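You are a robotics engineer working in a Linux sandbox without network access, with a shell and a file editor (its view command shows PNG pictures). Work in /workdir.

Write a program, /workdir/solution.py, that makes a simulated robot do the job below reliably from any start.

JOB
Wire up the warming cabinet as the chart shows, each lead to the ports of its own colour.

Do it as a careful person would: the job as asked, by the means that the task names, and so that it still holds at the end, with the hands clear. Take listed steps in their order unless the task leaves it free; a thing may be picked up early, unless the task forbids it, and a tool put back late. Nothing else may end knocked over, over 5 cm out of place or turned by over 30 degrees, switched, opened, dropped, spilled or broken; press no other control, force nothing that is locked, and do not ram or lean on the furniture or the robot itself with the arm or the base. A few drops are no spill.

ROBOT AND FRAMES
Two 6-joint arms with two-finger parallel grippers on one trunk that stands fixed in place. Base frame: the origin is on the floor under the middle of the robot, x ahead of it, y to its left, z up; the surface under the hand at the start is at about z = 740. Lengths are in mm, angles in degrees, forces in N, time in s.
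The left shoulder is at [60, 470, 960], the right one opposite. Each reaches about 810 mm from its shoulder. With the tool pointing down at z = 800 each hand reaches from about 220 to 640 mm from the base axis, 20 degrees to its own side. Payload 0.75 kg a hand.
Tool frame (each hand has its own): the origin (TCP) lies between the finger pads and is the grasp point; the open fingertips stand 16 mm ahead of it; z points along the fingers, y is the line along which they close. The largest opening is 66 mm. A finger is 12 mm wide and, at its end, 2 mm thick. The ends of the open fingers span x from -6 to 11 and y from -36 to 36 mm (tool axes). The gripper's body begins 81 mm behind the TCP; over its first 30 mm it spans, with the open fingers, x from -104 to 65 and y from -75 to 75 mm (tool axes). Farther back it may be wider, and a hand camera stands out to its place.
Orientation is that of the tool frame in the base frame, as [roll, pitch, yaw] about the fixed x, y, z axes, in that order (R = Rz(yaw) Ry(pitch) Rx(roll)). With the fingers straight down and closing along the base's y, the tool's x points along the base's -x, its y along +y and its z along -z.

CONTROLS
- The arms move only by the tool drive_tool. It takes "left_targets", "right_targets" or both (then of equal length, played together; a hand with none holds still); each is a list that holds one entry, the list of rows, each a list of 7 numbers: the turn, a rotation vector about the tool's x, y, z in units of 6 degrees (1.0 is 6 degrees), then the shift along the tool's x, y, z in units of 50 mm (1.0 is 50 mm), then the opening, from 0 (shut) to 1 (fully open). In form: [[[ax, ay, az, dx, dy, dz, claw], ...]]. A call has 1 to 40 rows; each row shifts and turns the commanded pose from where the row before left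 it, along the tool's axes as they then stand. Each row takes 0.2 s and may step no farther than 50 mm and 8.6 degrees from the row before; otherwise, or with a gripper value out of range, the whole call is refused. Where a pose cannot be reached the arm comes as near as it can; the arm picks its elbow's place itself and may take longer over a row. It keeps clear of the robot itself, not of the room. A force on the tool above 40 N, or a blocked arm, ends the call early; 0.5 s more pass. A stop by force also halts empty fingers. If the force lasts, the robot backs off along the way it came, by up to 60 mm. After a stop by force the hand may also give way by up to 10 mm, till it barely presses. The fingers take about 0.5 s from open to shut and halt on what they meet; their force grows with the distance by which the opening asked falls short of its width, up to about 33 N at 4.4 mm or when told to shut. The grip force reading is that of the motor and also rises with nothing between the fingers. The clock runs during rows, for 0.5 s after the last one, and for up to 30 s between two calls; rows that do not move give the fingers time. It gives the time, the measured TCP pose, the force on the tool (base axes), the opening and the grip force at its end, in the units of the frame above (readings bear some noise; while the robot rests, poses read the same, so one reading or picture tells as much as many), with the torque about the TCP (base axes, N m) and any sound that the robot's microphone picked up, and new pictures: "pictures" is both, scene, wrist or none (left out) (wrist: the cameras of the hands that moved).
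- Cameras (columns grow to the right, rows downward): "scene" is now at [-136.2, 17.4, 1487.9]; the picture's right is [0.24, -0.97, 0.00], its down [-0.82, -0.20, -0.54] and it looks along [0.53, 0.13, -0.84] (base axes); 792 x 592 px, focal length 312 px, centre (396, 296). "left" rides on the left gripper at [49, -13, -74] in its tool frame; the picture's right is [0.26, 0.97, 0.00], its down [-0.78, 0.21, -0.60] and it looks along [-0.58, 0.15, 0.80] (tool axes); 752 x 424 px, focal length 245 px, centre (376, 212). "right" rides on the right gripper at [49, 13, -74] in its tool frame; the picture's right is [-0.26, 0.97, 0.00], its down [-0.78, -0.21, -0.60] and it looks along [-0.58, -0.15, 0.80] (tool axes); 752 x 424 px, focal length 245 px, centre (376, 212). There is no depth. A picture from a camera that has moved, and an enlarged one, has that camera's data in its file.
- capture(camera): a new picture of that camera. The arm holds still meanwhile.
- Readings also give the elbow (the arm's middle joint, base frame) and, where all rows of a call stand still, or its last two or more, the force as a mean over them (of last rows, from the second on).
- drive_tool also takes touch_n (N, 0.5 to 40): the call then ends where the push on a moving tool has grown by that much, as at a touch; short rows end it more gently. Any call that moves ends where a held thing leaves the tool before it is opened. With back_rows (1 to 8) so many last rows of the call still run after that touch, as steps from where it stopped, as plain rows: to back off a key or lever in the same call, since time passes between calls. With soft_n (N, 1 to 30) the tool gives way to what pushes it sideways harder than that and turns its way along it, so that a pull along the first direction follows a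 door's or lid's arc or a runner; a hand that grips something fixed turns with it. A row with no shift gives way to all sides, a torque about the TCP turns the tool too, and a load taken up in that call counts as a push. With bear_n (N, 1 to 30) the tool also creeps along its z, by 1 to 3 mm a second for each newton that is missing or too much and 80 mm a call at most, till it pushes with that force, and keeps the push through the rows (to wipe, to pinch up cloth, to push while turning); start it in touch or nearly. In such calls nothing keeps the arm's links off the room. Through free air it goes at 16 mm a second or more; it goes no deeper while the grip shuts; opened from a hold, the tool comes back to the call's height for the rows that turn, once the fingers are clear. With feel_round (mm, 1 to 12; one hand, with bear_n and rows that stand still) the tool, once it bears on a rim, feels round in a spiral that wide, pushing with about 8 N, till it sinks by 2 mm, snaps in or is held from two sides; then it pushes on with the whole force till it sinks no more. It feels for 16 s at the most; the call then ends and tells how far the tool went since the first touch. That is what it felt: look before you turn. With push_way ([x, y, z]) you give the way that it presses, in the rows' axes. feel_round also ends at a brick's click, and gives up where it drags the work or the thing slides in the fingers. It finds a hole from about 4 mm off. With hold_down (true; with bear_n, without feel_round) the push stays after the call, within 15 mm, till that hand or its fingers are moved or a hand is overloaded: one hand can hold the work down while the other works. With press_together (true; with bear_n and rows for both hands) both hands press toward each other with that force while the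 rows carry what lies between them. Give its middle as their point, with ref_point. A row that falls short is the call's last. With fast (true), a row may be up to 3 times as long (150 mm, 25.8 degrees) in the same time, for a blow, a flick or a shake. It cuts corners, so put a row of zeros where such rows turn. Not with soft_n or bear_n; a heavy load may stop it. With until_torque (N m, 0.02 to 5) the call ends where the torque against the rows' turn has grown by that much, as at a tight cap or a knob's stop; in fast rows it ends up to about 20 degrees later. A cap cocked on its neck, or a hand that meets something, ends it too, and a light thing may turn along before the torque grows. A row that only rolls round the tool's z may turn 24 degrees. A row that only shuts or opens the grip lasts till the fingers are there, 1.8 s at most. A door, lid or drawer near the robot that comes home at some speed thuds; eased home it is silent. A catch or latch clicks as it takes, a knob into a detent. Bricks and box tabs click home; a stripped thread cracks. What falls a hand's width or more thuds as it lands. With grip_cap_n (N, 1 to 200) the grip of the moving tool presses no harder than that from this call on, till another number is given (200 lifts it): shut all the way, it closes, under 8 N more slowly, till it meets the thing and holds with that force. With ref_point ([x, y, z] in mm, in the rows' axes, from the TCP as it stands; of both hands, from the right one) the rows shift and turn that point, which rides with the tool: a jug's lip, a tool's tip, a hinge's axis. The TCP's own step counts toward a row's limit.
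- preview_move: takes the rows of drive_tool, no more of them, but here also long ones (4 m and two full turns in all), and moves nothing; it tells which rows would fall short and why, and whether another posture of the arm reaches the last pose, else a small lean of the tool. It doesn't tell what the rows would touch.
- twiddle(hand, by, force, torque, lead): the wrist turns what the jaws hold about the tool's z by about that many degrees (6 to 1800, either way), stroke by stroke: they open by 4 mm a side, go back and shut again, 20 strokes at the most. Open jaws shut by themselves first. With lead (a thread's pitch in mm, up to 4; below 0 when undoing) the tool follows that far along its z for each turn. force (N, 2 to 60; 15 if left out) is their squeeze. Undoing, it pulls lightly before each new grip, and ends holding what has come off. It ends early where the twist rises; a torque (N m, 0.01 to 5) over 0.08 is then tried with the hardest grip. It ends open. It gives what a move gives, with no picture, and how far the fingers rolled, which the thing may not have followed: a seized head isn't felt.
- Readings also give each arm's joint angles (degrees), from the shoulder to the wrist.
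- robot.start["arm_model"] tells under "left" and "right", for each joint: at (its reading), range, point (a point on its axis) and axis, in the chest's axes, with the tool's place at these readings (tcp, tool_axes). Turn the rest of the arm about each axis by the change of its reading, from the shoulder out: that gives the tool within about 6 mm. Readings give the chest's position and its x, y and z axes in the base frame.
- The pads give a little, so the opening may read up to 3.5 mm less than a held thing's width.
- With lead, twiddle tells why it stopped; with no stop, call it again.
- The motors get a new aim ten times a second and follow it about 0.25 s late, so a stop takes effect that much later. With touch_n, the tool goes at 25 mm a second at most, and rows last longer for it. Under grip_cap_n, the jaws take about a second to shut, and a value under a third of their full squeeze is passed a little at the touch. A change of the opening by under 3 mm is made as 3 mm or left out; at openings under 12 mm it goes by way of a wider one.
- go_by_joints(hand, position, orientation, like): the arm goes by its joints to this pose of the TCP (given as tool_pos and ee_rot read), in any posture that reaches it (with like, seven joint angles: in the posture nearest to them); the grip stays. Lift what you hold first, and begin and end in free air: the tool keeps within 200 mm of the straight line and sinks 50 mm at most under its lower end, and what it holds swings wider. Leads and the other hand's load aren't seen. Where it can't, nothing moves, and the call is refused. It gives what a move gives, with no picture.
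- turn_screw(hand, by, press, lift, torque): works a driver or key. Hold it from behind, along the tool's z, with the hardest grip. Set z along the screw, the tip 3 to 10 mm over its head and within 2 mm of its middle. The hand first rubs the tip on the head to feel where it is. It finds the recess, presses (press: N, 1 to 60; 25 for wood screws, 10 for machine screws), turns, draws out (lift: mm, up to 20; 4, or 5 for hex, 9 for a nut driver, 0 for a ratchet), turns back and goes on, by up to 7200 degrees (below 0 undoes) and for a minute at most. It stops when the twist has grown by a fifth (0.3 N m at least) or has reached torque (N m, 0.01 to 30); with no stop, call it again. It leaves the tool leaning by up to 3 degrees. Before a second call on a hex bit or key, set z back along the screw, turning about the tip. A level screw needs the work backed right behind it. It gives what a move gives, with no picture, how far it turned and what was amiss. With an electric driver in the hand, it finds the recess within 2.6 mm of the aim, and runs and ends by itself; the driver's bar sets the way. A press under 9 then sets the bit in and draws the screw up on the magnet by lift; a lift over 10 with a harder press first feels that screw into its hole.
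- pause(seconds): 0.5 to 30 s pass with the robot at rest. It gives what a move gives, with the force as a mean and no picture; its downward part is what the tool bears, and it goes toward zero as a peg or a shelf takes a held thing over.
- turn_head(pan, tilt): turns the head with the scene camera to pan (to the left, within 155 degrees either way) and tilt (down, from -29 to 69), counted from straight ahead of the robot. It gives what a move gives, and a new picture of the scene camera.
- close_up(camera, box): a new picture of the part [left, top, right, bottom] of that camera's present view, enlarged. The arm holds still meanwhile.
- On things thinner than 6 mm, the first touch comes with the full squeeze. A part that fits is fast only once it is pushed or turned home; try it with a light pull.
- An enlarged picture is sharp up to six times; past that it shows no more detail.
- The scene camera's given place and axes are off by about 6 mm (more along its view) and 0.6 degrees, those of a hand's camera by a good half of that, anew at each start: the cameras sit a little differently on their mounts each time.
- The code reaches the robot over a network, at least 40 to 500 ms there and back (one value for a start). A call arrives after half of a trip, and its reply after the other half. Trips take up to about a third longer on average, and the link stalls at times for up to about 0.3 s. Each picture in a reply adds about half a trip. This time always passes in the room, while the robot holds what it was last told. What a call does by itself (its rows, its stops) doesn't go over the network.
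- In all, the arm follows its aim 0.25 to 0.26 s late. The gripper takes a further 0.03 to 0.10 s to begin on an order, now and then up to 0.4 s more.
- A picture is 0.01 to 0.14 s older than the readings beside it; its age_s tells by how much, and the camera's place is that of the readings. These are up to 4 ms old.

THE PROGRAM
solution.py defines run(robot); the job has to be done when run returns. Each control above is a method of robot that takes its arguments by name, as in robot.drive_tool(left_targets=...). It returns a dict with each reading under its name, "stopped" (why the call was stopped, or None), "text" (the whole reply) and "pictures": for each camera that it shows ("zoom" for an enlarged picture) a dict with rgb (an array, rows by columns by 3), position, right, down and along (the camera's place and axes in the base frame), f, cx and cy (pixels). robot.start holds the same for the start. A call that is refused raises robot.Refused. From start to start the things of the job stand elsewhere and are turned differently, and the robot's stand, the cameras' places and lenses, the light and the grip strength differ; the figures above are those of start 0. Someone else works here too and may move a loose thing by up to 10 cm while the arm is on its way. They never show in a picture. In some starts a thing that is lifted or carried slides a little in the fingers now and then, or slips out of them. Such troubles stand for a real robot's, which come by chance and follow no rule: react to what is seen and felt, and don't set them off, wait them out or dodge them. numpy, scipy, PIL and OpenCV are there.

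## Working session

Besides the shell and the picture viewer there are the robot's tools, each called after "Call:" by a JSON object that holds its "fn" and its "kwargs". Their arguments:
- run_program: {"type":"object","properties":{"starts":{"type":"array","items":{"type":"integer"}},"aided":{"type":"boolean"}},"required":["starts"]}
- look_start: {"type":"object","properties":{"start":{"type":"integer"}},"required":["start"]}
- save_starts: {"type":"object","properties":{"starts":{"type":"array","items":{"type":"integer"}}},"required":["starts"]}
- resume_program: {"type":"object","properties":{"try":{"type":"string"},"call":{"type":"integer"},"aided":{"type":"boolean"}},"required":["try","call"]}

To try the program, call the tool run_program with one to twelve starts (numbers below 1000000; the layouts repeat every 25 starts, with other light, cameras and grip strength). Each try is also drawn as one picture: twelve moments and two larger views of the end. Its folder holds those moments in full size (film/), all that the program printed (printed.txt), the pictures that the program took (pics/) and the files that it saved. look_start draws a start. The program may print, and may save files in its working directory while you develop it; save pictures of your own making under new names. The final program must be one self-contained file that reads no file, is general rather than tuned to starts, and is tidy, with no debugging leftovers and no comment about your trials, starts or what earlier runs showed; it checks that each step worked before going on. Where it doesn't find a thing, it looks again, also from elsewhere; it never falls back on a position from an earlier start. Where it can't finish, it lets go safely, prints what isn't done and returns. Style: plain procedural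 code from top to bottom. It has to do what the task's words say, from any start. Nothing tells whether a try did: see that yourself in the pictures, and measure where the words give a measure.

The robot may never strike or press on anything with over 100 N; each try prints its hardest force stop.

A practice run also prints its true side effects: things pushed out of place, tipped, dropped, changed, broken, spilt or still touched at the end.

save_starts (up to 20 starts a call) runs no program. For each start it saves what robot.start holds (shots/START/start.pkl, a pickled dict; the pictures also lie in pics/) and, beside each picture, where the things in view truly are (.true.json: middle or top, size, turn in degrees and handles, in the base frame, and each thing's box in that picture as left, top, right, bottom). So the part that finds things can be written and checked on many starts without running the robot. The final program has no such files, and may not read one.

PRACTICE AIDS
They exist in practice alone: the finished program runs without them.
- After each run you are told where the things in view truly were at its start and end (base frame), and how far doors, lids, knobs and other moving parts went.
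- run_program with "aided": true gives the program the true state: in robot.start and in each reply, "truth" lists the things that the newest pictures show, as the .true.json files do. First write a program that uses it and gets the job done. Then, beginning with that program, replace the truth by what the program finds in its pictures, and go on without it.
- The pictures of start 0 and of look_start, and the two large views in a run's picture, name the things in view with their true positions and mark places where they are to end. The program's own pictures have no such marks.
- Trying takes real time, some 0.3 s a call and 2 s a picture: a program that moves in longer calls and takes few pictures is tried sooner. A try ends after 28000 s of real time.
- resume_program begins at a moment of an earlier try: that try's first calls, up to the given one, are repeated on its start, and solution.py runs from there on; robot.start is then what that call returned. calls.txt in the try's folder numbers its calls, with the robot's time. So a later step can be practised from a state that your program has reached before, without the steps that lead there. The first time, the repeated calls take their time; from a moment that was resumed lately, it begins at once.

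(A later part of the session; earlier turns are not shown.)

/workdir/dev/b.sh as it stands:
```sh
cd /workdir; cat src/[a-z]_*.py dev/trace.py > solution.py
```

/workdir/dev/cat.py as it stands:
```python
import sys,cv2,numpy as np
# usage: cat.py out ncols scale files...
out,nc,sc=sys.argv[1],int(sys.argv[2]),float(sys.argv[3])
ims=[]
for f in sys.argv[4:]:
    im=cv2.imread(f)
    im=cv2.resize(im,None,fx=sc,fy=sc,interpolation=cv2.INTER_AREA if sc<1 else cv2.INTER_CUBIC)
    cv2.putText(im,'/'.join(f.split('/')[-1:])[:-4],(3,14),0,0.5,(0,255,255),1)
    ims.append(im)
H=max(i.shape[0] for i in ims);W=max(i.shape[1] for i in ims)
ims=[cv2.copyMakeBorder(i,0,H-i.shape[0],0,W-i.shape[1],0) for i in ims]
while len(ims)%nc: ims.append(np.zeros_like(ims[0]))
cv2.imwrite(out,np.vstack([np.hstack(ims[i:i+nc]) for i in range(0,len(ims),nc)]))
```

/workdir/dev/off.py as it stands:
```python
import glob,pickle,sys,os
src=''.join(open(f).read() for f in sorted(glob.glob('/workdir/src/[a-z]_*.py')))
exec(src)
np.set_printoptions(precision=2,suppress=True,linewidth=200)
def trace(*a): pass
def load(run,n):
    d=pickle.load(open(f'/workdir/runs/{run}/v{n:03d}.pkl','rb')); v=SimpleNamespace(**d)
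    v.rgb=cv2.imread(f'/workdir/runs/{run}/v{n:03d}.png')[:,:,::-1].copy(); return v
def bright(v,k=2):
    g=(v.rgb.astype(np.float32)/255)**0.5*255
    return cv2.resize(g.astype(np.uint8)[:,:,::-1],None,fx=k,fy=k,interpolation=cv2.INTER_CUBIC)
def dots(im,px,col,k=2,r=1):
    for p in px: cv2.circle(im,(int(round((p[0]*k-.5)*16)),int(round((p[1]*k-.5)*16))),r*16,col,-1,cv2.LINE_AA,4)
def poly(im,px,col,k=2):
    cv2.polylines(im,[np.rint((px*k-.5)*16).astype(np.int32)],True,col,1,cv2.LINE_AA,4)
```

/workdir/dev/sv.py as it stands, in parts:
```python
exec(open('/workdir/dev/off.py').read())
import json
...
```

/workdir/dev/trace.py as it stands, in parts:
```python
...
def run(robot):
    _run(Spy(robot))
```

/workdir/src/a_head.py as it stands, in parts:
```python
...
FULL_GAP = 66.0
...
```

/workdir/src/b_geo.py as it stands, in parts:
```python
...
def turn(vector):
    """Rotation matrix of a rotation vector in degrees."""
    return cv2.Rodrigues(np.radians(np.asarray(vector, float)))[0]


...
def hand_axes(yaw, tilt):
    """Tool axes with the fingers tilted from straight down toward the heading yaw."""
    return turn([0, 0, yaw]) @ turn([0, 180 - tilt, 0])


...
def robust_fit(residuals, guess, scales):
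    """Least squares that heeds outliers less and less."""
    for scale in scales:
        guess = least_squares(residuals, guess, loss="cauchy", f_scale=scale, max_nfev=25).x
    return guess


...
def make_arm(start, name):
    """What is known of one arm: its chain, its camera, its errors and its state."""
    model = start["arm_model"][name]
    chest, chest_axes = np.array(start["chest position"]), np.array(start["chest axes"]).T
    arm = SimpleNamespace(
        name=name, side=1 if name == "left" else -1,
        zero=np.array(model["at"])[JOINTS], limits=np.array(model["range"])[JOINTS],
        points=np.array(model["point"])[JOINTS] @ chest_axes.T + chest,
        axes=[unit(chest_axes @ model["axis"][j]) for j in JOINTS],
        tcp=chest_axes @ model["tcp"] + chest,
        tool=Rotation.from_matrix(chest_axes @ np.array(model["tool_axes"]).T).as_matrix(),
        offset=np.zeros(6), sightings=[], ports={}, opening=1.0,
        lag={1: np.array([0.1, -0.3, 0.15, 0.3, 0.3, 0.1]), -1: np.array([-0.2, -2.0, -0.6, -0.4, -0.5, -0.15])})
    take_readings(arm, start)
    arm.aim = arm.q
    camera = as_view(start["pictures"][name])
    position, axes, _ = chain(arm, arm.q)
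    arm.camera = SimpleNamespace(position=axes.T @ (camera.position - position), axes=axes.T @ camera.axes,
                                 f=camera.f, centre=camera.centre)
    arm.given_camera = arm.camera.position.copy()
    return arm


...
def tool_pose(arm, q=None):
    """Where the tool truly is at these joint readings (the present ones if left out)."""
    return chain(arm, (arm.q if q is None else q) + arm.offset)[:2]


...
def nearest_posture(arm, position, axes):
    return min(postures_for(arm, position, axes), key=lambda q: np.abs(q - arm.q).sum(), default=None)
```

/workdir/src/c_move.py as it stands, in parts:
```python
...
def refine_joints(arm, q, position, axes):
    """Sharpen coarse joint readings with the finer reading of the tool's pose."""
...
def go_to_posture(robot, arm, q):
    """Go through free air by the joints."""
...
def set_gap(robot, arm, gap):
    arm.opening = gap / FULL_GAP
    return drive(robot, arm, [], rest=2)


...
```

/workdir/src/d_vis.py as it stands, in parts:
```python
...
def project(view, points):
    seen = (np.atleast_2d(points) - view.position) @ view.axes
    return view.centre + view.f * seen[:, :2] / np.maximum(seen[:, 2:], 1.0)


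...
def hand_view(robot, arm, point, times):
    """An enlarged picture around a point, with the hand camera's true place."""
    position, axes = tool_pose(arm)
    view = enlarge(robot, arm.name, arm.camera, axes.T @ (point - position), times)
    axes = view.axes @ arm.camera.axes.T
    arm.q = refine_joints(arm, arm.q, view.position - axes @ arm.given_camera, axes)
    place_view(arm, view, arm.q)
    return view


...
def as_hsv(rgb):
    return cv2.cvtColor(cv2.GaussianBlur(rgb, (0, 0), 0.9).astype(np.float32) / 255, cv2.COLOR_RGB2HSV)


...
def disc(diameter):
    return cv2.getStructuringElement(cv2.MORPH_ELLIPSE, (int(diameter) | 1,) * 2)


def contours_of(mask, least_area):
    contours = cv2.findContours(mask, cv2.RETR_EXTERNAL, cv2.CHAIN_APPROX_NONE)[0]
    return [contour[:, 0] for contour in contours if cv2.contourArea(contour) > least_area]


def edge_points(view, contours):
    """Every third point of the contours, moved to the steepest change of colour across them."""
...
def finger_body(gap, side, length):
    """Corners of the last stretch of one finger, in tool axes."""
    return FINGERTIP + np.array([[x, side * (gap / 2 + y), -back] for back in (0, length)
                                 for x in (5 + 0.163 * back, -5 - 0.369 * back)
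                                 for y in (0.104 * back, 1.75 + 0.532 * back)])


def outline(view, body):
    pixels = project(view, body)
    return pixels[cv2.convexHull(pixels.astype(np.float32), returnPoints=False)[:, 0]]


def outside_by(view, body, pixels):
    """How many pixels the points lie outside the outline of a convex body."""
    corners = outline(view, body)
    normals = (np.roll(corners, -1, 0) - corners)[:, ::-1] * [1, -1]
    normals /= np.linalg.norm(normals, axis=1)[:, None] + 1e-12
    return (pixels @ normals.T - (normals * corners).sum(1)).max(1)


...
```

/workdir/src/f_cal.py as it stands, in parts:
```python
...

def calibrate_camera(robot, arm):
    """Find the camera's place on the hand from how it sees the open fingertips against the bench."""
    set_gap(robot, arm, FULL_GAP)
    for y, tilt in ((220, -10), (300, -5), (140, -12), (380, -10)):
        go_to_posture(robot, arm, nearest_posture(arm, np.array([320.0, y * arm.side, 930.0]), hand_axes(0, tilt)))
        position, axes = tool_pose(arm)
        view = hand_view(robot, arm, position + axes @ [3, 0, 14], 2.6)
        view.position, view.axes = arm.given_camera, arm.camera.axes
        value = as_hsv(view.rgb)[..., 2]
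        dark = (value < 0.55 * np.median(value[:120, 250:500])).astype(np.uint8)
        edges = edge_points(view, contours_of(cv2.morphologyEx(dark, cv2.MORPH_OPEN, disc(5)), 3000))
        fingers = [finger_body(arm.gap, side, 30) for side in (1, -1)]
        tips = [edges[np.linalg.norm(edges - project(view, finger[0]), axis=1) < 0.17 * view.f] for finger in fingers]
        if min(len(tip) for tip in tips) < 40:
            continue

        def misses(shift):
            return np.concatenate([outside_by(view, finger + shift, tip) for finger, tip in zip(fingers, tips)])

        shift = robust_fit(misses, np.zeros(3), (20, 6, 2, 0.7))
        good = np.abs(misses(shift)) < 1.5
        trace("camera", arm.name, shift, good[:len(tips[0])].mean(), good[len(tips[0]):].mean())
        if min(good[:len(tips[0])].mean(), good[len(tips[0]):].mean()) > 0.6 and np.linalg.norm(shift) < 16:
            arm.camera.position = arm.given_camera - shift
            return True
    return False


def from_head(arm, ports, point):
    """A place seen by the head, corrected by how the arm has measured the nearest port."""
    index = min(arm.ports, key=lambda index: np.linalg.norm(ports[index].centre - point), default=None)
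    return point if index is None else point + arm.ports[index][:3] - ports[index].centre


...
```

```bash
cd /workdir && cat > dev/c1.py <<'EOF'
exec(open('/workdir/dev/off.py').read())
import sys
def show(run,n,name):
    v=load(run,n)
    start=pickle.load(open(f'/workdir/shots/{run.split("start")[1]}/start.pkl','rb'))
    arm=make_arm(start,v.hand); arm.gap=v.gap
    view=v
    view.position, view.axes = arm.given_camera, arm.camera.axes
    value = as_hsv(view.rgb)[..., 2]
    dark = (value < 0.55 * np.median(value[:120, 250:500])).astype(np.uint8)
    edges = edge_points(view, contours_of(cv2.morphologyEx(dark, cv2.MORPH_OPEN, disc(5)), 3000))
    fingers = [finger_body(arm.gap, side, 30) for side in (1, -1)]
    tips = [edges[np.linalg.norm(edges - project(view, finger[0]), axis=1) < 0.17 * view.f] for finger in fingers]
    def misses(shift):
        return np.concatenate([outside_by(view, finger + shift, tip) for finger, tip in zip(fingers, tips)])
    shift = robust_fit(misses, np.zeros(3), (20, 6, 2, 0.7))
    good=np.abs(misses(shift))<1.5
    im=bright(view,1)
    P=np.vstack(tips); dots(im,P[good],(0,255,0),1); dots(im,P[~good],(0,0,255),1)
    for f in fingers: poly(im,outline(view,f+shift),(255,255,0),1)
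    cv2.imwrite(name,im); print(shift,[len(t) for t in tips],good[:len(tips[0])].sum(),good[len(tips[0]):].sum())
show('018_start1',1,'dev/m0.png'); show('018_start3',3,'dev/m1.png'); show('018_start5',1,'dev/m2.png');show('018_start5',5,'dev/m3.png')
EOF
python3 dev/c1.py && python3 dev/cat.py dev/a.png 2 1 dev/m0.png dev/m1.png dev/m2.png dev/m3.png; grep -h '^camera' runs/01[78]*/trace.txt
```

```text
[ 0.75 -3.59 -1.06] [72, 69] 72 35
[ 2.82  2.28 -4.75] [82, 69] 27 69
[ 2.67  0.22 -2.34] [65, 73] 20 73
[-2.78  3.28  4.62] [65, 73] 33 73
camera left [ 2.64 -3.01 -2.5 ] 1.00 0.75
camera right [-1.12 -1.97  3.45] 1.00 1.00
camera left [ 0.75 -3.59 -1.06] 1.00 0.51
camera left [ 0.75 -3.6  -1.06] 1.00 0.56
camera left [ 0.74 -3.6  -1.05] 1.00 0.55
camera left [ 0.75 -3.6  -1.06] 1.00 0.55
camera right [-3.96 -3.53  4.56] 1.00 1.00
camera left [ 5.46 -5.36 -8.25] 1.00 1.00
camera right [-0.17 -0.35  0.39] 1.00 1.00
camera left [0.42 0.89 3.02] 1.00 1.00
camera right [ 2.81  2.27 -4.73] 0.56 1.00
camera right [ 2.82  2.28 -4.75] 0.33 1.00
camera right [ 2.82  2.27 -4.72] 0.56 1.00
camera right [ 2.82  2.28 -4.73] 0.56 1.00
camera left [-5.26 -1.8   4.02] 0.95 1.00
camera right [-0.78 -3.82  0.44] 1.00 1.00
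camera left [ 2.67  0.22 -2.34] 0.31 1.00
camera left [ 2.66  0.23 -2.33] 0.31 0.79
camera left [ 2.67  0.22 -2.34] 0.31 1.00
camera left [ 2.67  0.22 -2.34] 0.31 1.00
camera right [-2.78  3.28  4.62] 0.51 1.00
camera right [-2.78  3.28  4.62] 0.51 1.00
camera right [-2.78  3.29  4.62] 0.51 0.93
camera right [-2.77  3.28  4.6 ] 0.51 1.00
camera left [ 3.97 -3.24 -2.11] 1.00 0.61
camera right [ 1.84  0.5  -3.9 ] 1.00 0.83
```

View /workdir/dev/a.png

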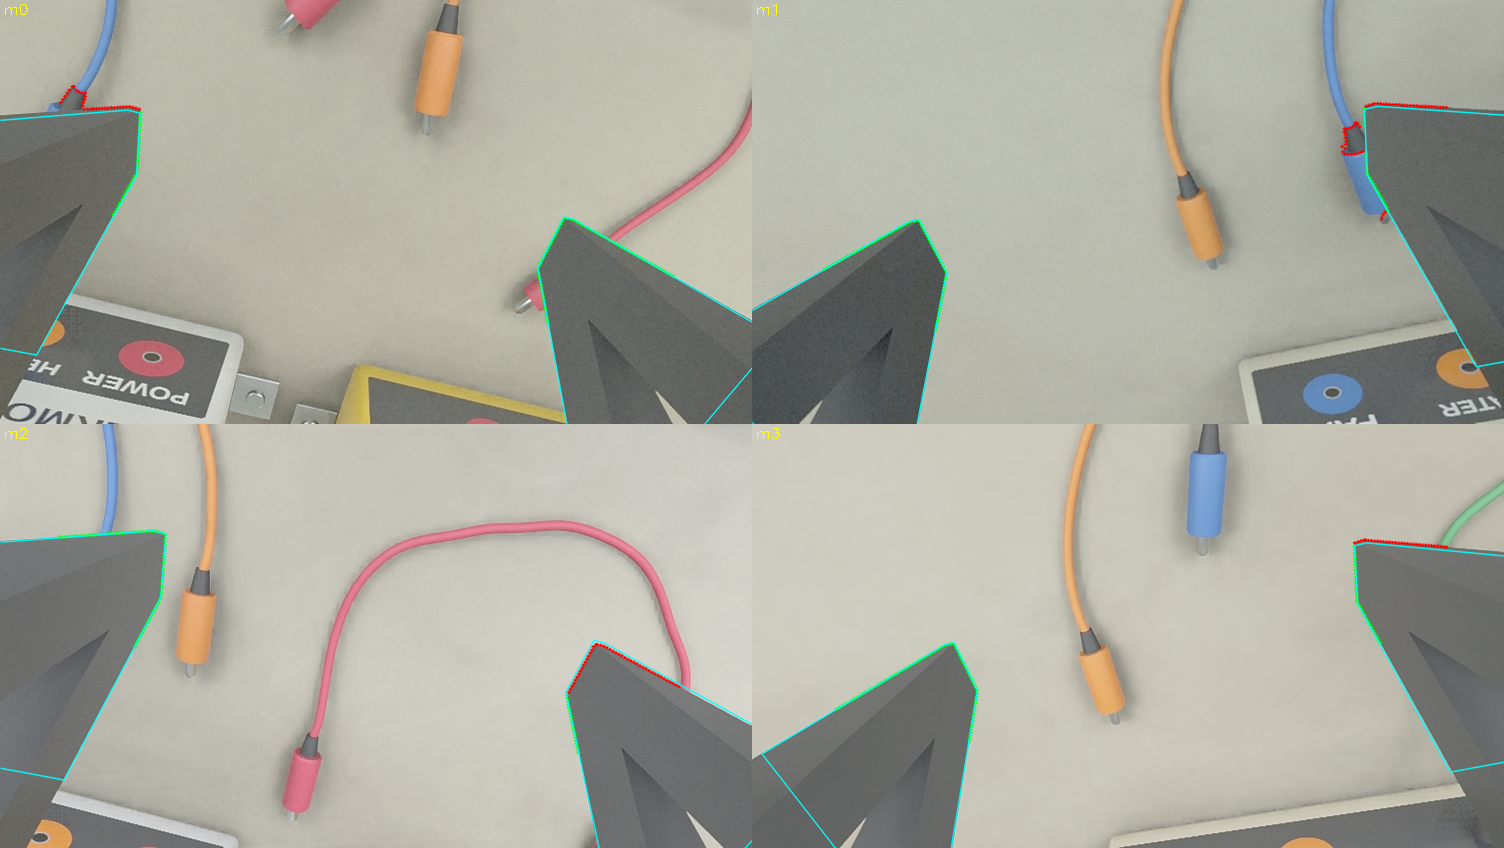

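```bash
cd /workdir && python3 - <<'EOF'
import re
p='src/f_cal.py'; s=open(p).read()
a=s.index('def calibrate_camera'); b=s.index('def from_head')
s=s[:a]+'''def fit_camera(arm, view):
    """The camera's place and axes on the hand from a picture of the open fingertips, or None."""
    given = arm.given_camera
    view.position, view.axes = given.position, given.axes
    value = as_hsv(view.rgb)[..., 2]
    dark = (value < 0.55 * np.median(value[:120, 250:500])).astype(np.uint8)
    edges = edge_points(view, contours_of(cv2.morphologyEx(dark, cv2.MORPH_OPEN, disc(5)), 3000))
    fingers = [finger_body(arm.gap, side, 30) for side in (1, -1)]
    tips = [edges[np.linalg.norm(edges - project(view, finger[0]), axis=1) < 0.17 * view.f] for finger in fingers]
    if min(len(tip) for tip in tips) < 40:
        return None

    def misses(x):
        view.position, view.axes = given.position + x[:3], turn(x[3:]) @ given.axes
        return [outside_by(view, finger, tip) for finger, tip in zip(fingers, tips)]

    x = robust_fit(lambda x: np.concatenate([*misses(x), np.tile(x[3:] / 2, 16)]), np.zeros(6), (20, 6, 2, 0.7))
    agreeing = min(np.mean(np.abs(miss) < 1.2) for miss in misses(x))
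    trace("camera", arm.name, x, agreeing)
    if agreeing < 0.8 or np.linalg.norm(x[:3]) > 20:
        return None
    return SimpleNamespace(position=view.position, axes=view.axes, f=given.f, centre=given.centre)


def calibrate_camera(robot, arm):
    """Show the camera the open fingertips against the bench, at other places where the background disturbs."""
    set_gap(robot, arm, FULL_GAP)
    for x, y, tilt in ((320, 220, -10), (300, 320, -15), (290, 140, -20), (320, 420, -10), (300, 520, -15),
                       (300, 260, -25)):
        go_to_posture(robot, arm, nearest_posture(arm, np.array([x, y * arm.side, 930.0]), hand_axes(0, tilt)))
        position, axes = tool_pose(arm)
        camera = fit_camera(arm, hand_view(robot, arm, position + axes @ [3, 0, 14], 2.6))
        if camera:
            arm.camera = camera
            return True
    return False


'''+s[b:]
open(p,'w').write(s)
p='src/b_geo.py'; s=open(p).read()
s=s.replace("    arm.given_camera = arm.camera.position.copy()\n","    arm.given_camera = arm.camera\n")
open(p,'w').write(s)
p='src/d_vis.py'; s=open(p).read()
s=s.replace('''    axes = view.axes @ arm.camera.axes.T
    arm.q = refine_joints(arm, arm.q, view.position - axes @ arm.given_camera, axes)''','''    axes = view.axes @ arm.given_camera.axes.T
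    arm.q = refine_joints(arm, arm.q, view.position - axes @ arm.given_camera.position, axes)''')
open(p,'w').write(s)
EOF
cat > dev/c2.py <<'EOF'
exec(open('/workdir/dev/off.py').read())
def trace(*a): print(*a)
import re
for run in sorted(glob.glob('/workdir/runs/01[78]*')):
    run=os.path.basename(run)
    L=open(f'/workdir/runs/{run}/trace.txt').read().split('\n')
    start=pickle.load(open(f'/workdir/shots/{run.split("start")[1]}/start.pkl','rb'))
    for i,l in enumerate(L):
        if l.startswith('camera'):
            v=load(run,int(L[i-1].split()[1])); arm=make_arm(start,v.hand); arm.gap=v.gap
            print(run,end=' '); fit_camera(arm,v)
EOF
python3 dev/c2.py
```

```text
017_start0 camera left [-3.25  2.56  2.28 -0.18  0.4  -0.17] 0.7333333333333333
017_start0 camera right [ 1.1   2.13 -3.4   0.11 -0.   -0.01] 1.0
018_start1 camera left [-1.92  2.91  0.64 -0.1   0.55 -0.57] 0.782608695652174
018_start1 camera left [-1.8   2.82  0.71 -0.15  0.48 -0.57] 1.0
018_start1 camera left [-1.77  2.91  0.71 -0.11  0.47 -0.55] 1.0
018_start1 camera left [-1.78  2.88  0.72 -0.12  0.47 -0.56] 1.0
018_start1 camera right [ 4.01  4.08 -4.35  0.18 -0.09  0.21] 1.0
018_start2 camera left [-6.4   5.25  7.8   0.01  0.67 -0.15] 1.0
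018_start2 camera right [-0.08  1.   -0.35  0.27  0.12  0.19] 1.0
018_start3 camera left [-1.3  -1.12 -3.4  -0.08  0.58 -0.09] 1.0
018_start3 camera right [-3.58 -1.93  4.42 -0.01  0.38  0.4 ] 1.0
018_start3 camera right [-3.59 -1.92  4.38 -0.01  0.39  0.4 ] 0.6707317073170732
018_start3 camera right [-3.75 -2.01  4.31 -0.05  0.5   0.39] 0.9855072463768116
018_start3 camera right [-3.61 -1.93  4.4  -0.01  0.4   0.39] 1.0
018_start4 camera left [ 4.53  1.2  -4.27 -0.32  0.44 -0.06] 0.9666666666666667
018_start4 camera right [ 0.27  3.83 -0.71 -0.06  0.36  0.1 ] 1.0
018_start5 camera left [-3.17 -0.5   2.63  0.08  0.3  -0.37] 1.0
018_start5 camera left [-3.14 -0.39  2.61  0.14  0.29 -0.35] 0.7926829268292683
018_start5 camera left [-3.15 -0.46  2.63  0.1   0.29 -0.36] 1.0
018_start5 camera left [-3.13 -0.48  2.65  0.1   0.27 -0.37] 1.0
018_start5 camera right [ 2.06 -2.9  -4.93 -0.03  0.3   0.42] 1.0
018_start5 camera right [ 2.08 -2.93 -4.93 -0.04  0.29  0.41] 1.0
018_start5 camera right [ 2.09 -3.05 -4.95 -0.09  0.3   0.38] 0.9210526315789473
018_start5 camera right [ 2.09 -3.02 -4.92 -0.08  0.29  0.39] 1.0
018_start6 camera left [-4.88  2.76  1.74 -0.06  0.48 -0.41] 1.0
018_start6 camera right [-2.26 -0.31  3.69  0.22  0.28 -0.13] 1.0
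```

```bash
cd /workdir && python3 - <<'EOF'
p='src/f_cal.py'; s=open(p).read()
s=s.replace("given.position + x[:3], turn(x[3:]) @ given.axes","given.position + x[:3], given.axes @ turn([0, 0, x[3]])")
s=s.replace("x = robust_fit(lambda x: np.concatenate([*misses(x), np.tile(x[3:] / 2, 16)]), np.zeros(6), (20, 6, 2, 0.7))","x = robust_fit(lambda x: np.concatenate([*misses(x), np.full(16, x[3] / 2)]), np.zeros(4), (20, 6, 2, 0.7))")
open(p,'w').write(s)
EOF
python3 dev/c2.py; for s in 1 5; do grep -v '^view\|^ring\|^offsets' runs/018_start$s/trace.txt | grep -A12 'PLAN green 4 left 30 0 1.50\|PLAN orange 5 right 30 0 0.34 \[ 38.03' | cut -c1-200; done
```

```text
017_start0 camera left [-2.64  3.02  2.5  -0.07] 0.7466666666666667
017_start0 camera right [ 1.1   1.97 -3.45 -0.06] 1.0
018_start1 camera left [-0.96  3.7   0.99 -0.44] 0.782608695652174
018_start1 camera left [-0.95  3.69  0.98 -0.44] 1.0
018_start1 camera left [-0.95  3.7   0.99 -0.43] 1.0
018_start1 camera left [-0.96  3.7   0.99 -0.43] 1.0
018_start1 camera right [ 3.97  3.54 -4.54  0.09] 1.0
018_start2 camera left [-5.47  5.38  8.26 -0.1 ] 1.0
018_start2 camera right [ 0.17  0.35 -0.38  0.05] 1.0
018_start3 camera left [-0.41 -0.89 -3.   -0.07] 0.9859154929577465
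018_start3 camera right [-2.96 -2.35  4.67  0.36] 1.0
018_start3 camera right [-2.95 -2.33  4.64  0.37] 0.6707317073170732
018_start3 camera right [-2.96 -2.35  4.66  0.36] 0.984375
018_start3 camera right [-2.96 -2.34  4.66  0.35] 1.0
018_start4 camera left [ 5.22  1.81 -4.02  0.12] 0.95
018_start4 camera right [ 0.81  3.82 -0.41  0.14] 1.0
018_start5 camera left [-2.64 -0.22  2.84 -0.39] 1.0
018_start5 camera left [-2.64 -0.22  2.83 -0.39] 0.7926829268292683
018_start5 camera left [-2.64 -0.22  2.83 -0.39] 1.0
018_start5 camera left [-2.64 -0.22  2.83 -0.39] 1.0
018_start5 camera right [ 2.63 -3.34 -4.7   0.37] 1.0
018_start5 camera right [ 2.63 -3.34 -4.7   0.37] 1.0
018_start5 camera right [ 2.63 -3.35 -4.71  0.37] 0.9210526315789473
018_start5 camera right [ 2.63 -3.34 -4.69  0.37] 1.0
018_start6 camera left [-4.09  3.3   2.03 -0.34] 1.0
018_start6 camera right [-1.9  -0.5   3.84 -0.22] 1.0
PLAN green 4 left 30 0 1.50 [ 73.28  38.24  71.68 -32.07  75.07 100.92] way_to_port call 374
lying [314.71   9.1  745.09] [21.33  0.97] 254.35 expected [311.65  10.83 746.65]
settle [ 1.1  -1.69  0.73]
settle [ 0.49 -0.5   1.45]
settle [0.42 0.35 1.84]
settle [-0.44  0.22  1.42]
settle [-0.26 -0.38  1.82]
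settle [ 0.08 -0.77  1.83]
settle [ 0.26 -1.66  1.45]
PLAN red 1 left 30 0 0.42 [ 64.37   1.9  130.37 -42.6   37.67  84.  ] way_to_port call 395
lying [292.63 184.99 748.01] [-10.24  -0.57] 250.48 expected [292.49 186.76 747.51]
settle [ 0.45 -0.86  0.04]
settle [-1.61  3.3  -1.34]
PLAN orange 5 right 30 0 0.34 [ 38.03   6.56 124.5  -34.77  32.14  67.47] way_to_port call 280
lying [ 408.17 -270.7   744.73] [ 0.03 -0.16] 249.15 expected [ 409.83 -273.06  743.01]
settle [-0.38 -0.95  0.25]
settle [-0.74 -0.44 -1.59]
settle [-0.75 -0.54 -1.5 ]
settle [-0.8  -0.5  -1.45]
settle [-1.19 -0.46 -1.31]
settle [-1.01 -0.22 -1.42]
settle [-1.01 -0.22 -1.42]
PLAN blue 6 right 30 0 0.48 [ 56.58   9.45 119.88 -35.49  49.36  95.45] way_to_port call 301
lying [ 340.58 -209.58  744.55] [-15.39  -0.99] 249.44 expected [ 340.56 -210.66  744.77]
settle [1.48 1.69 1.65]
settle [ 0.66 -0.12 -2.38]
```

```bash
cd /workdir && sed -i 's/if agreeing < 0.8 or np.linalg.norm(x\[:3\]) > 20/if agreeing < 0.7 or np.linalg.norm(x[:3]) > 20/' src/f_cal.py && ls runs/ | head -40; ls runs/001_start0/pics runs/002_start0/pics 2>/dev/null | head -60; grep -l chart shots/*/pics/*.true.json | head
```

```text
003_start6
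004_start0
005_start0
006_start0
007_start0
007_start25
008_start0
008_start1
008_start2
008_start3
008_start4
008_start5
009_start0
010_start0
011_start0
012_start0
013_start1
013_start10
013_start11
013_start12
013_start2
013_start3
013_start4
013_start5
013_start6
013_start7
013_start8
013_start9
014_start13
014_start14
014_start15
014_start16
014_start17
014_start18
014_start19
014_start20
014_start21
014_start22
014_start23
014_start24
shots/10/pics/000_left.true.json
shots/10/pics/000_right.true.json
shots/10/pics/000_scene.true.json
shots/11/pics/000_left.true.json
shots/11/pics/000_right.true.json
shots/11/pics/000_scene.true.json
shots/17/pics/000_left.true.json
shots/17/pics/000_right.true.json
shots/17/pics/000_scene.true.json
shots/19/pics/000_left.true.json
```

```bash
cd /workdir && ls runs/003_start6 runs/003_start6/pics; cat runs/003_start6/calls.txt | cut -c1-200
```

```text
runs/003_start6:
pics

runs/003_start6/pics:
000_left.json
000_left.png
000_right.json
000_right.png
000_scene.json
000_scene.pngcat: runs/003_start6/calls.txt: No such file or directory
```

```bash
cd /workdir && ls runs/004_start0/pics runs/005_start0/pics | head -40; cat runs/004_start0/calls.txt | cut -c1-160 | head; python3 -c "
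import json
print([ (t) for t in json.load(open('shots/6/pics/000_scene.true.json')) ][-1:] if isinstance(json.load(open('shots/6/pics/000_scene.true.json')),list) else str(json.load(open('shots/6/pics/000_scene.true.json')))[-600:])"
```

```text
runs/004_start0/pics:
000_left.json
000_left.png
000_right.json
000_right.png
000_scene.json
000_scene.png
009_scene.json
009_scene.png
010_zoom.json
010_zoom.png
011_zoom.json
011_zoom.png
012_zoom.json
012_zoom.png

runs/005_start0/pics:
000_left.json
000_left.png
000_right.json
000_right.png
000_scene.json
000_scene.png
009_scene.json
009_scene.png
010_zoom.json
010_zoom.png
011_zoom.json
011_zoom.png
012_zoom.json
012_zoom.png
014_left.json
014_left.png
014_scene.json
014_scene.png
015_zoom.json
015_zoom.png
016_left.json
016_left.png
017_right.json
1 1.5 s drive_tool
2 2.5 s drive_tool
3 3.5 s drive_tool
4 4.5 s drive_tool
5 5.5 s drive_tool
6 6.5 s drive_tool
7 9.3 s drive_tool
8 10.8 s turn_head
9 11.2 s close_up
10 11.7 s close_up
0.0, 754.0], 'box': [526, 263, 534, 282]}, {'name': 'green lead', 'centre': [392.0, -210.0, 749.0], 'corners': [[494.0, -265.0, 780.0], [405.0, -104.0, 746.0], [351.0, -151.0, 742.0], [384.0, -269.0, 742.0]], 'top_z': 782.0, 'box': [412, 229, 486, 293]}, {'name': 'green plug', 'centre': [434.0, -104.0, 747.0], 'size': [14.0, 14.0, 54.0], 'yaw': -87.0, 'tilt': 90, 'foot_top_z': [740.0, 754.0], 'box': [407, 253, 415, 271]}, {'name': 'wiring chart', 'centre': [724.0, 133.0, 873.0], 'size': [420.0, 193.0, 265.0], 'yaw': -90.0, 'tilt': 0, 'foot_top_z': [740.0, 1005.0], 'box': [195, 73, 391, 216]}]}
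```

```bash
cd /workdir && cat > solution.py <<'EOF'
import numpy as np
def run(robot):
    r = robot.turn_head(pan=12, tilt=35)
    p = r["pictures"]["scene"]
    A = np.column_stack([p["right"], p["down"], p["along"]])
    s = (np.array([724.0, 133.0, 900.0]) - p["position"]) @ A
    u, v = p["cx"] + p["f"] * s[0] / s[2], p["cy"] + p["f"] * s[1] / s[2]
    robot.close_up(camera="scene", box=[u - 100, v - 75, u + 100, v + 75])
EOF
```

```text
(no output)
```

Call:
{"fn": "run_program", "kwargs": {"starts": [6]}}

```text
start 6: the program ran to its end; ended at 2 s after 2 calls; force stops 0; side effects: none; picture: runs/019_start6/film.png
truly, at the start (base frame, mm): red lead middle [343.0, 197.0, 743.0]; red plug middle [465.0, 222.0, 747.0], turned -119.0 degrees; red plug middle [389.0, 81.0, 747.0], turned -119.0 degrees; orange lead middle [290.0, -214.0, 742.0]; orange plug middle [407.0, -4.0, 747.0], turned -93.0 degrees; orange plug middle [386.0, -434.0, 747.0], turned -93.0 degrees; blue lead middle [310.0, -201.0, 743.0]; blue plug middle [426.0, -56.0, 747.0], turned -98.0 degrees; blue plug middle [379.0, -373.0, 747.0], turned -98.0 degrees; green lead middle [392.0, -210.0, 749.0]; green plug middle [434.0, -104.0, 747.0], turned -87.0 degrees; wiring chart middle [724.0, 133.0, 873.0], turned -90.0 degrees
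truly, at the end (base frame, mm): red lead middle [343.0, 197.0, 743.0]; red plug middle [465.0, 222.0, 747.0], turned -119.0 degrees; red plug middle [389.0, 81.0, 747.0], turned -119.0 degrees; orange lead middle [290.0, -214.0, 742.0]; orange plug middle [407.0, -4.0, 747.0], turned -93.0 degrees; orange plug middle [386.0, -434.0, 747.0], turned -93.0 degrees; blue lead middle [310.0, -201.0, 743.0]; blue plug middle [426.0, -56.0, 747.0], turned -98.0 degrees; blue plug middle [379.0, -373.0, 747.0], turned -98.0 degrees; green lead middle [392.0, -210.0, 749.0]; green plug middle [434.0, -104.0, 747.0], turned -87.0 degrees; wiring chart middle [724.0, 133.0, 873.0], turned -90.0 degrees
```

```bash
cd /workdir && sh dev/b.sh; ls runs/019_start6/pics
```

```text
000_left.json
000_left.png
000_right.json
000_right.png
000_scene.json
000_scene.png
001_scene.json
001_scene.png
002_zoom.json
002_zoom.png
```

View /workdir/runs/019_start6/pics/002_zoom.png

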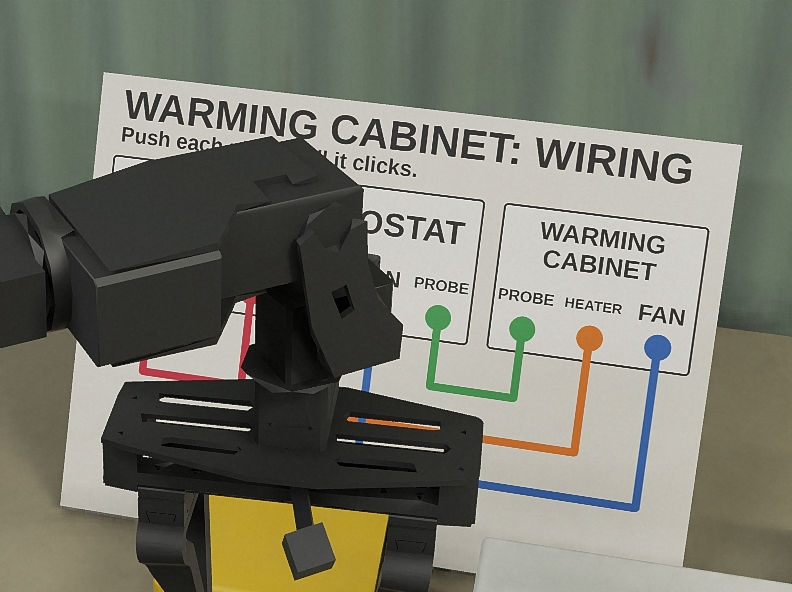

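```bash
cd /workdir && python3 dev/cat.py dev/a.png 3 0.6 runs/005_start0/pics/010_zoom.png runs/005_start0/pics/011_zoom.png runs/005_start0/pics/012_zoom.png runs/005_start0/pics/015_zoom.png runs/005_start0/pics/014_scene.png runs/004_start0/pics/009_scene.png
```

```text
(no output)
```

View /workdir/dev/a.png

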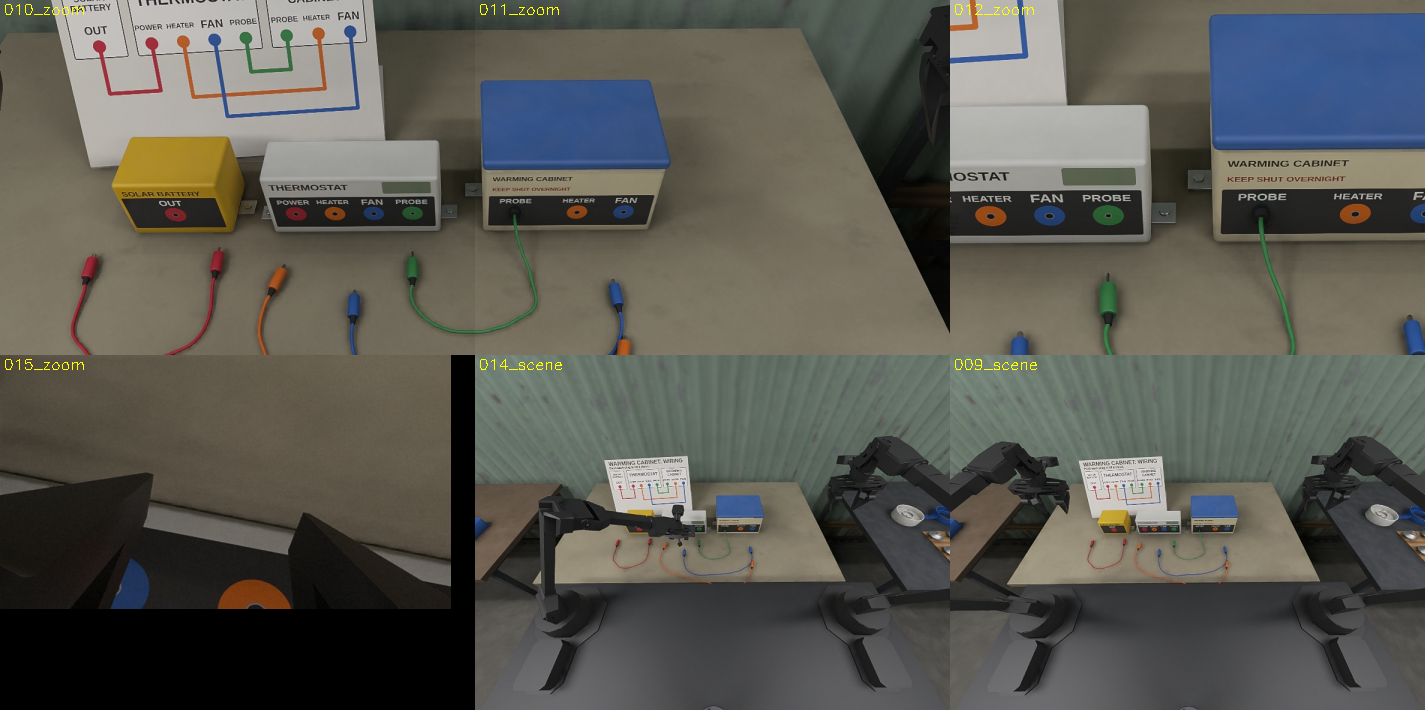

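```bash
cd /workdir && cat > dev/sum.py <<'EOF'
import sys,glob,re,numpy as np
def nums(l): return [float(x) for x in re.findall(r'-?\d+\.?\d*',l)]
mode=sys.argv[1]
for pat in sys.argv[2:]:
  for run in sorted(glob.glob(f'/workdir/runs/{pat}*'),key=lambda r:(r.split('/')[-1][:3],int(r.split('start')[1]))):
    try: L=open(run+'/trace.txt').read().split('\n')
    except: continue
    idx=[i for i,l in enumerate(L) if l.startswith('PLAN')]+[len(L)]
    out=[]
    for a,b in zip(idx,idx[1:]):
        B=L[a:b]; h=B[0].split()
        P=[nums(l) for l in B if l.startswith('push')]
        snap=any('snap' in l for l in B)
        nl=sum(l.startswith('line -1.5') for l in B); nh=sum(l.startswith('port') for l in B)
        res=[l for l in B if l.startswith('RESULT')]
        if mode=='push':
            if P: print(run[-10:],h[1],h[3],' '.join('%.1f/%.0f/%.0f'%(p[1],p[0],np.linalg.norm(p[4:7])) for p in P[-5:]),snap)
        else:
            ok=res and res[0].endswith('True')
            if not ok or nh>1 or nl>3: out.append('%s%s@%s(%s t%s %s looks%d lines%d)'%(h[1],h[2],h[-1],h[3][0],h[4],'ok' if ok else 'bench' if 'bench' in B[0] else 'FAIL',nh,nl))
    if mode!='push':
        ex=[l.strip()[:110] for l in L if l.startswith('   #') and 'snap' not in l]
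        print(run.split('/')[-1],len(idx)-1,'plans;',' '.join(out[:8]),ex[:4] if ex else '')
EOF
python3 dev/sum.py push 018_start2 018_start4 018_start6 018_start5 018_start3; python3 dev/sum.py s 018
```

```text
018_start2 blue right -0.8/0/18 0.0/2/20 1.3/4/22 2.7/5/23 4.4/6/22 True
018_start2 green right 9.8/6/23 10.6/7/25 11.0/8/19 11.8/10/22 14.8/12/19 True
018_start2 red left 3.8/1/20 4.8/2/21 5.9/3/19 7.5/5/20 9.4/6/21 True
018_start2 red left 5.6/8/26 6.2/10/25 7.8/12/28 9.2/13/26 10.8/14/28 True
018_start2 orange right 4.1/0/17 5.3/2/19 6.1/3/21 8.6/5/21 10.1/5/24 True
018_start2 blue left 4.7/6/10 4.6/7/22 5.9/9/25 6.9/10/22 8.4/12/25 True
018_start2 orange left 4.5/7/26 5.2/9/24 5.8/10/32 7.8/12/29 9.6/13/27 True
018_start4 green right 10.2/4/29 10.9/6/29 10.9/8/29 12.8/10/24 15.0/11/26 True
018_start4 blue right 4.2/2/24 4.6/4/24 5.1/6/27 7.8/8/25 9.4/8/29 True
018_start4 red left 3.1/0/17 4.6/0/20 5.6/1/22 6.6/2/20 8.6/4/21 True
018_start4 orange left 5.3/11/34 5.3/13/33 5.8/15/28 6.0/17/32 8.9/20/32 True
018_start4 red left 4.8/7/26 5.2/8/29 5.5/10/22 7.3/12/27 9.8/13/28 True
018_start4 orange right 6.0/8/25 6.3/10/30 6.5/12/29 8.8/14/30 10.7/15/30 True
018_start4 blue left 4.4/8/30 4.8/11/33 5.4/13/30 6.0/15/33 8.9/17/22 True
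018_start6 red left 3.8/5/27 4.5/7/29 5.0/9/32 7.0/11/29 8.2/11/28 True
018_start6 green right 7.4/5/15 8.7/6/23 9.7/8/26 11.6/9/24 13.4/10/24 True
018_start6 blue right 4.4/10/30 5.0/12/21 5.1/14/34 5.6/16/32 9.0/18/28 True
018_start6 orange right 4.4/12/25 5.5/14/30 5.7/16/27 7.6/18/31 9.4/19/33 True
018_start6 red left 5.0/9/22 5.4/11/29 6.0/13/33 7.6/15/28 10.0/16/31 True
018_start6 orange right 4.4/3/24 5.0/4/26 5.2/6/29 6.2/8/31 8.5/10/27 True
018_start6 blue right 3.5/2/15 4.0/2/24 5.0/4/25 7.5/6/25 9.0/6/28 True
018_start5 red left 3.9/8/26 4.4/10/27 4.5/12/31 5.4/15/33 8.7/16/25 True
018_start5 green left 9.5/12/30 9.8/14/21 10.0/16/37 10.1/18/35 14.5/21/29 True
018_start5 blue left 4.0/9/23 4.8/11/29 5.0/13/18 5.1/15/27 8.8/18/21 True
018_start5 orange left 4.0/5/19 4.8/7/27 5.0/9/27 7.0/11/25 9.1/12/30 True
018_start5 red left 5.0/6/23 5.4/7/25 5.5/9/20 6.7/11/23 9.2/13/24 True
018_start3 red left 4.4/6/25 4.5/7/30 5.2/9/31 7.4/11/29 8.8/11/31 True
018_start3 green left 9.0/5/20 9.5/7/26 10.0/9/23 12.2/11/25 14.2/11/19 True
018_start3 orange left 4.5/4/26 4.9/6/29 5.0/8/23 5.6/11/30 8.8/13/26 True
018_start3 red left 4.7/6/26 5.3/8/24 5.8/10/30 6.2/12/29 8.9/14/28 True
018_start3 blue left 3.5/4/24 4.0/6/21 4.5/8/23 5.2/10/30 7.9/12/23 True
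018_start1 20 plans; red0@61(l t45 FAIL looks0 lines0) blue3@83(l t30 FAIL looks0 lines0) green4@107(l t30 FAIL looks0 lines0) red1@128(l t40 FAIL looks0 lines0) orange2@223(l t30 FAIL looks0 lines0) red0@244(l t10 bench looks0 lines0) green4@265(l t30 FAIL looks0 lines0) blue3@288(l t30 FAIL looks0 lines0) 
018_start2 7 plans;  
018_start3 20 plans; blue6@215(r t30 FAIL looks0 lines0) orange5@237(r t30 FAIL looks0 lines0) blue6@295(r t30 FAIL looks0 lines0) orange5@316(r t30 FAIL looks0 lines0) blue6@337(r t30 FAIL looks0 lines0) orange5@358(r t30 FAIL looks0 lines0) blue6@380(r t30 FAIL looks0 lines0) orange5@401(r t30 FAIL looks0 lines0) 
018_start4 7 plans;  
018_start5 20 plans; green4@107(l t30 ok looks1 lines4) orange5@280(r t30 FAIL looks0 lines0) blue6@301(r t30 FAIL looks0 lines0) orange5@322(r t30 FAIL looks0 lines0) blue6@344(r t30 FAIL looks0 lines0) orange5@366(r t30 FAIL looks0 lines0) blue6@389(r t30 FAIL looks0 lines0) orange5@411(r t30 FAIL looks0 lines0) 
018_start6 7 plans;  
```

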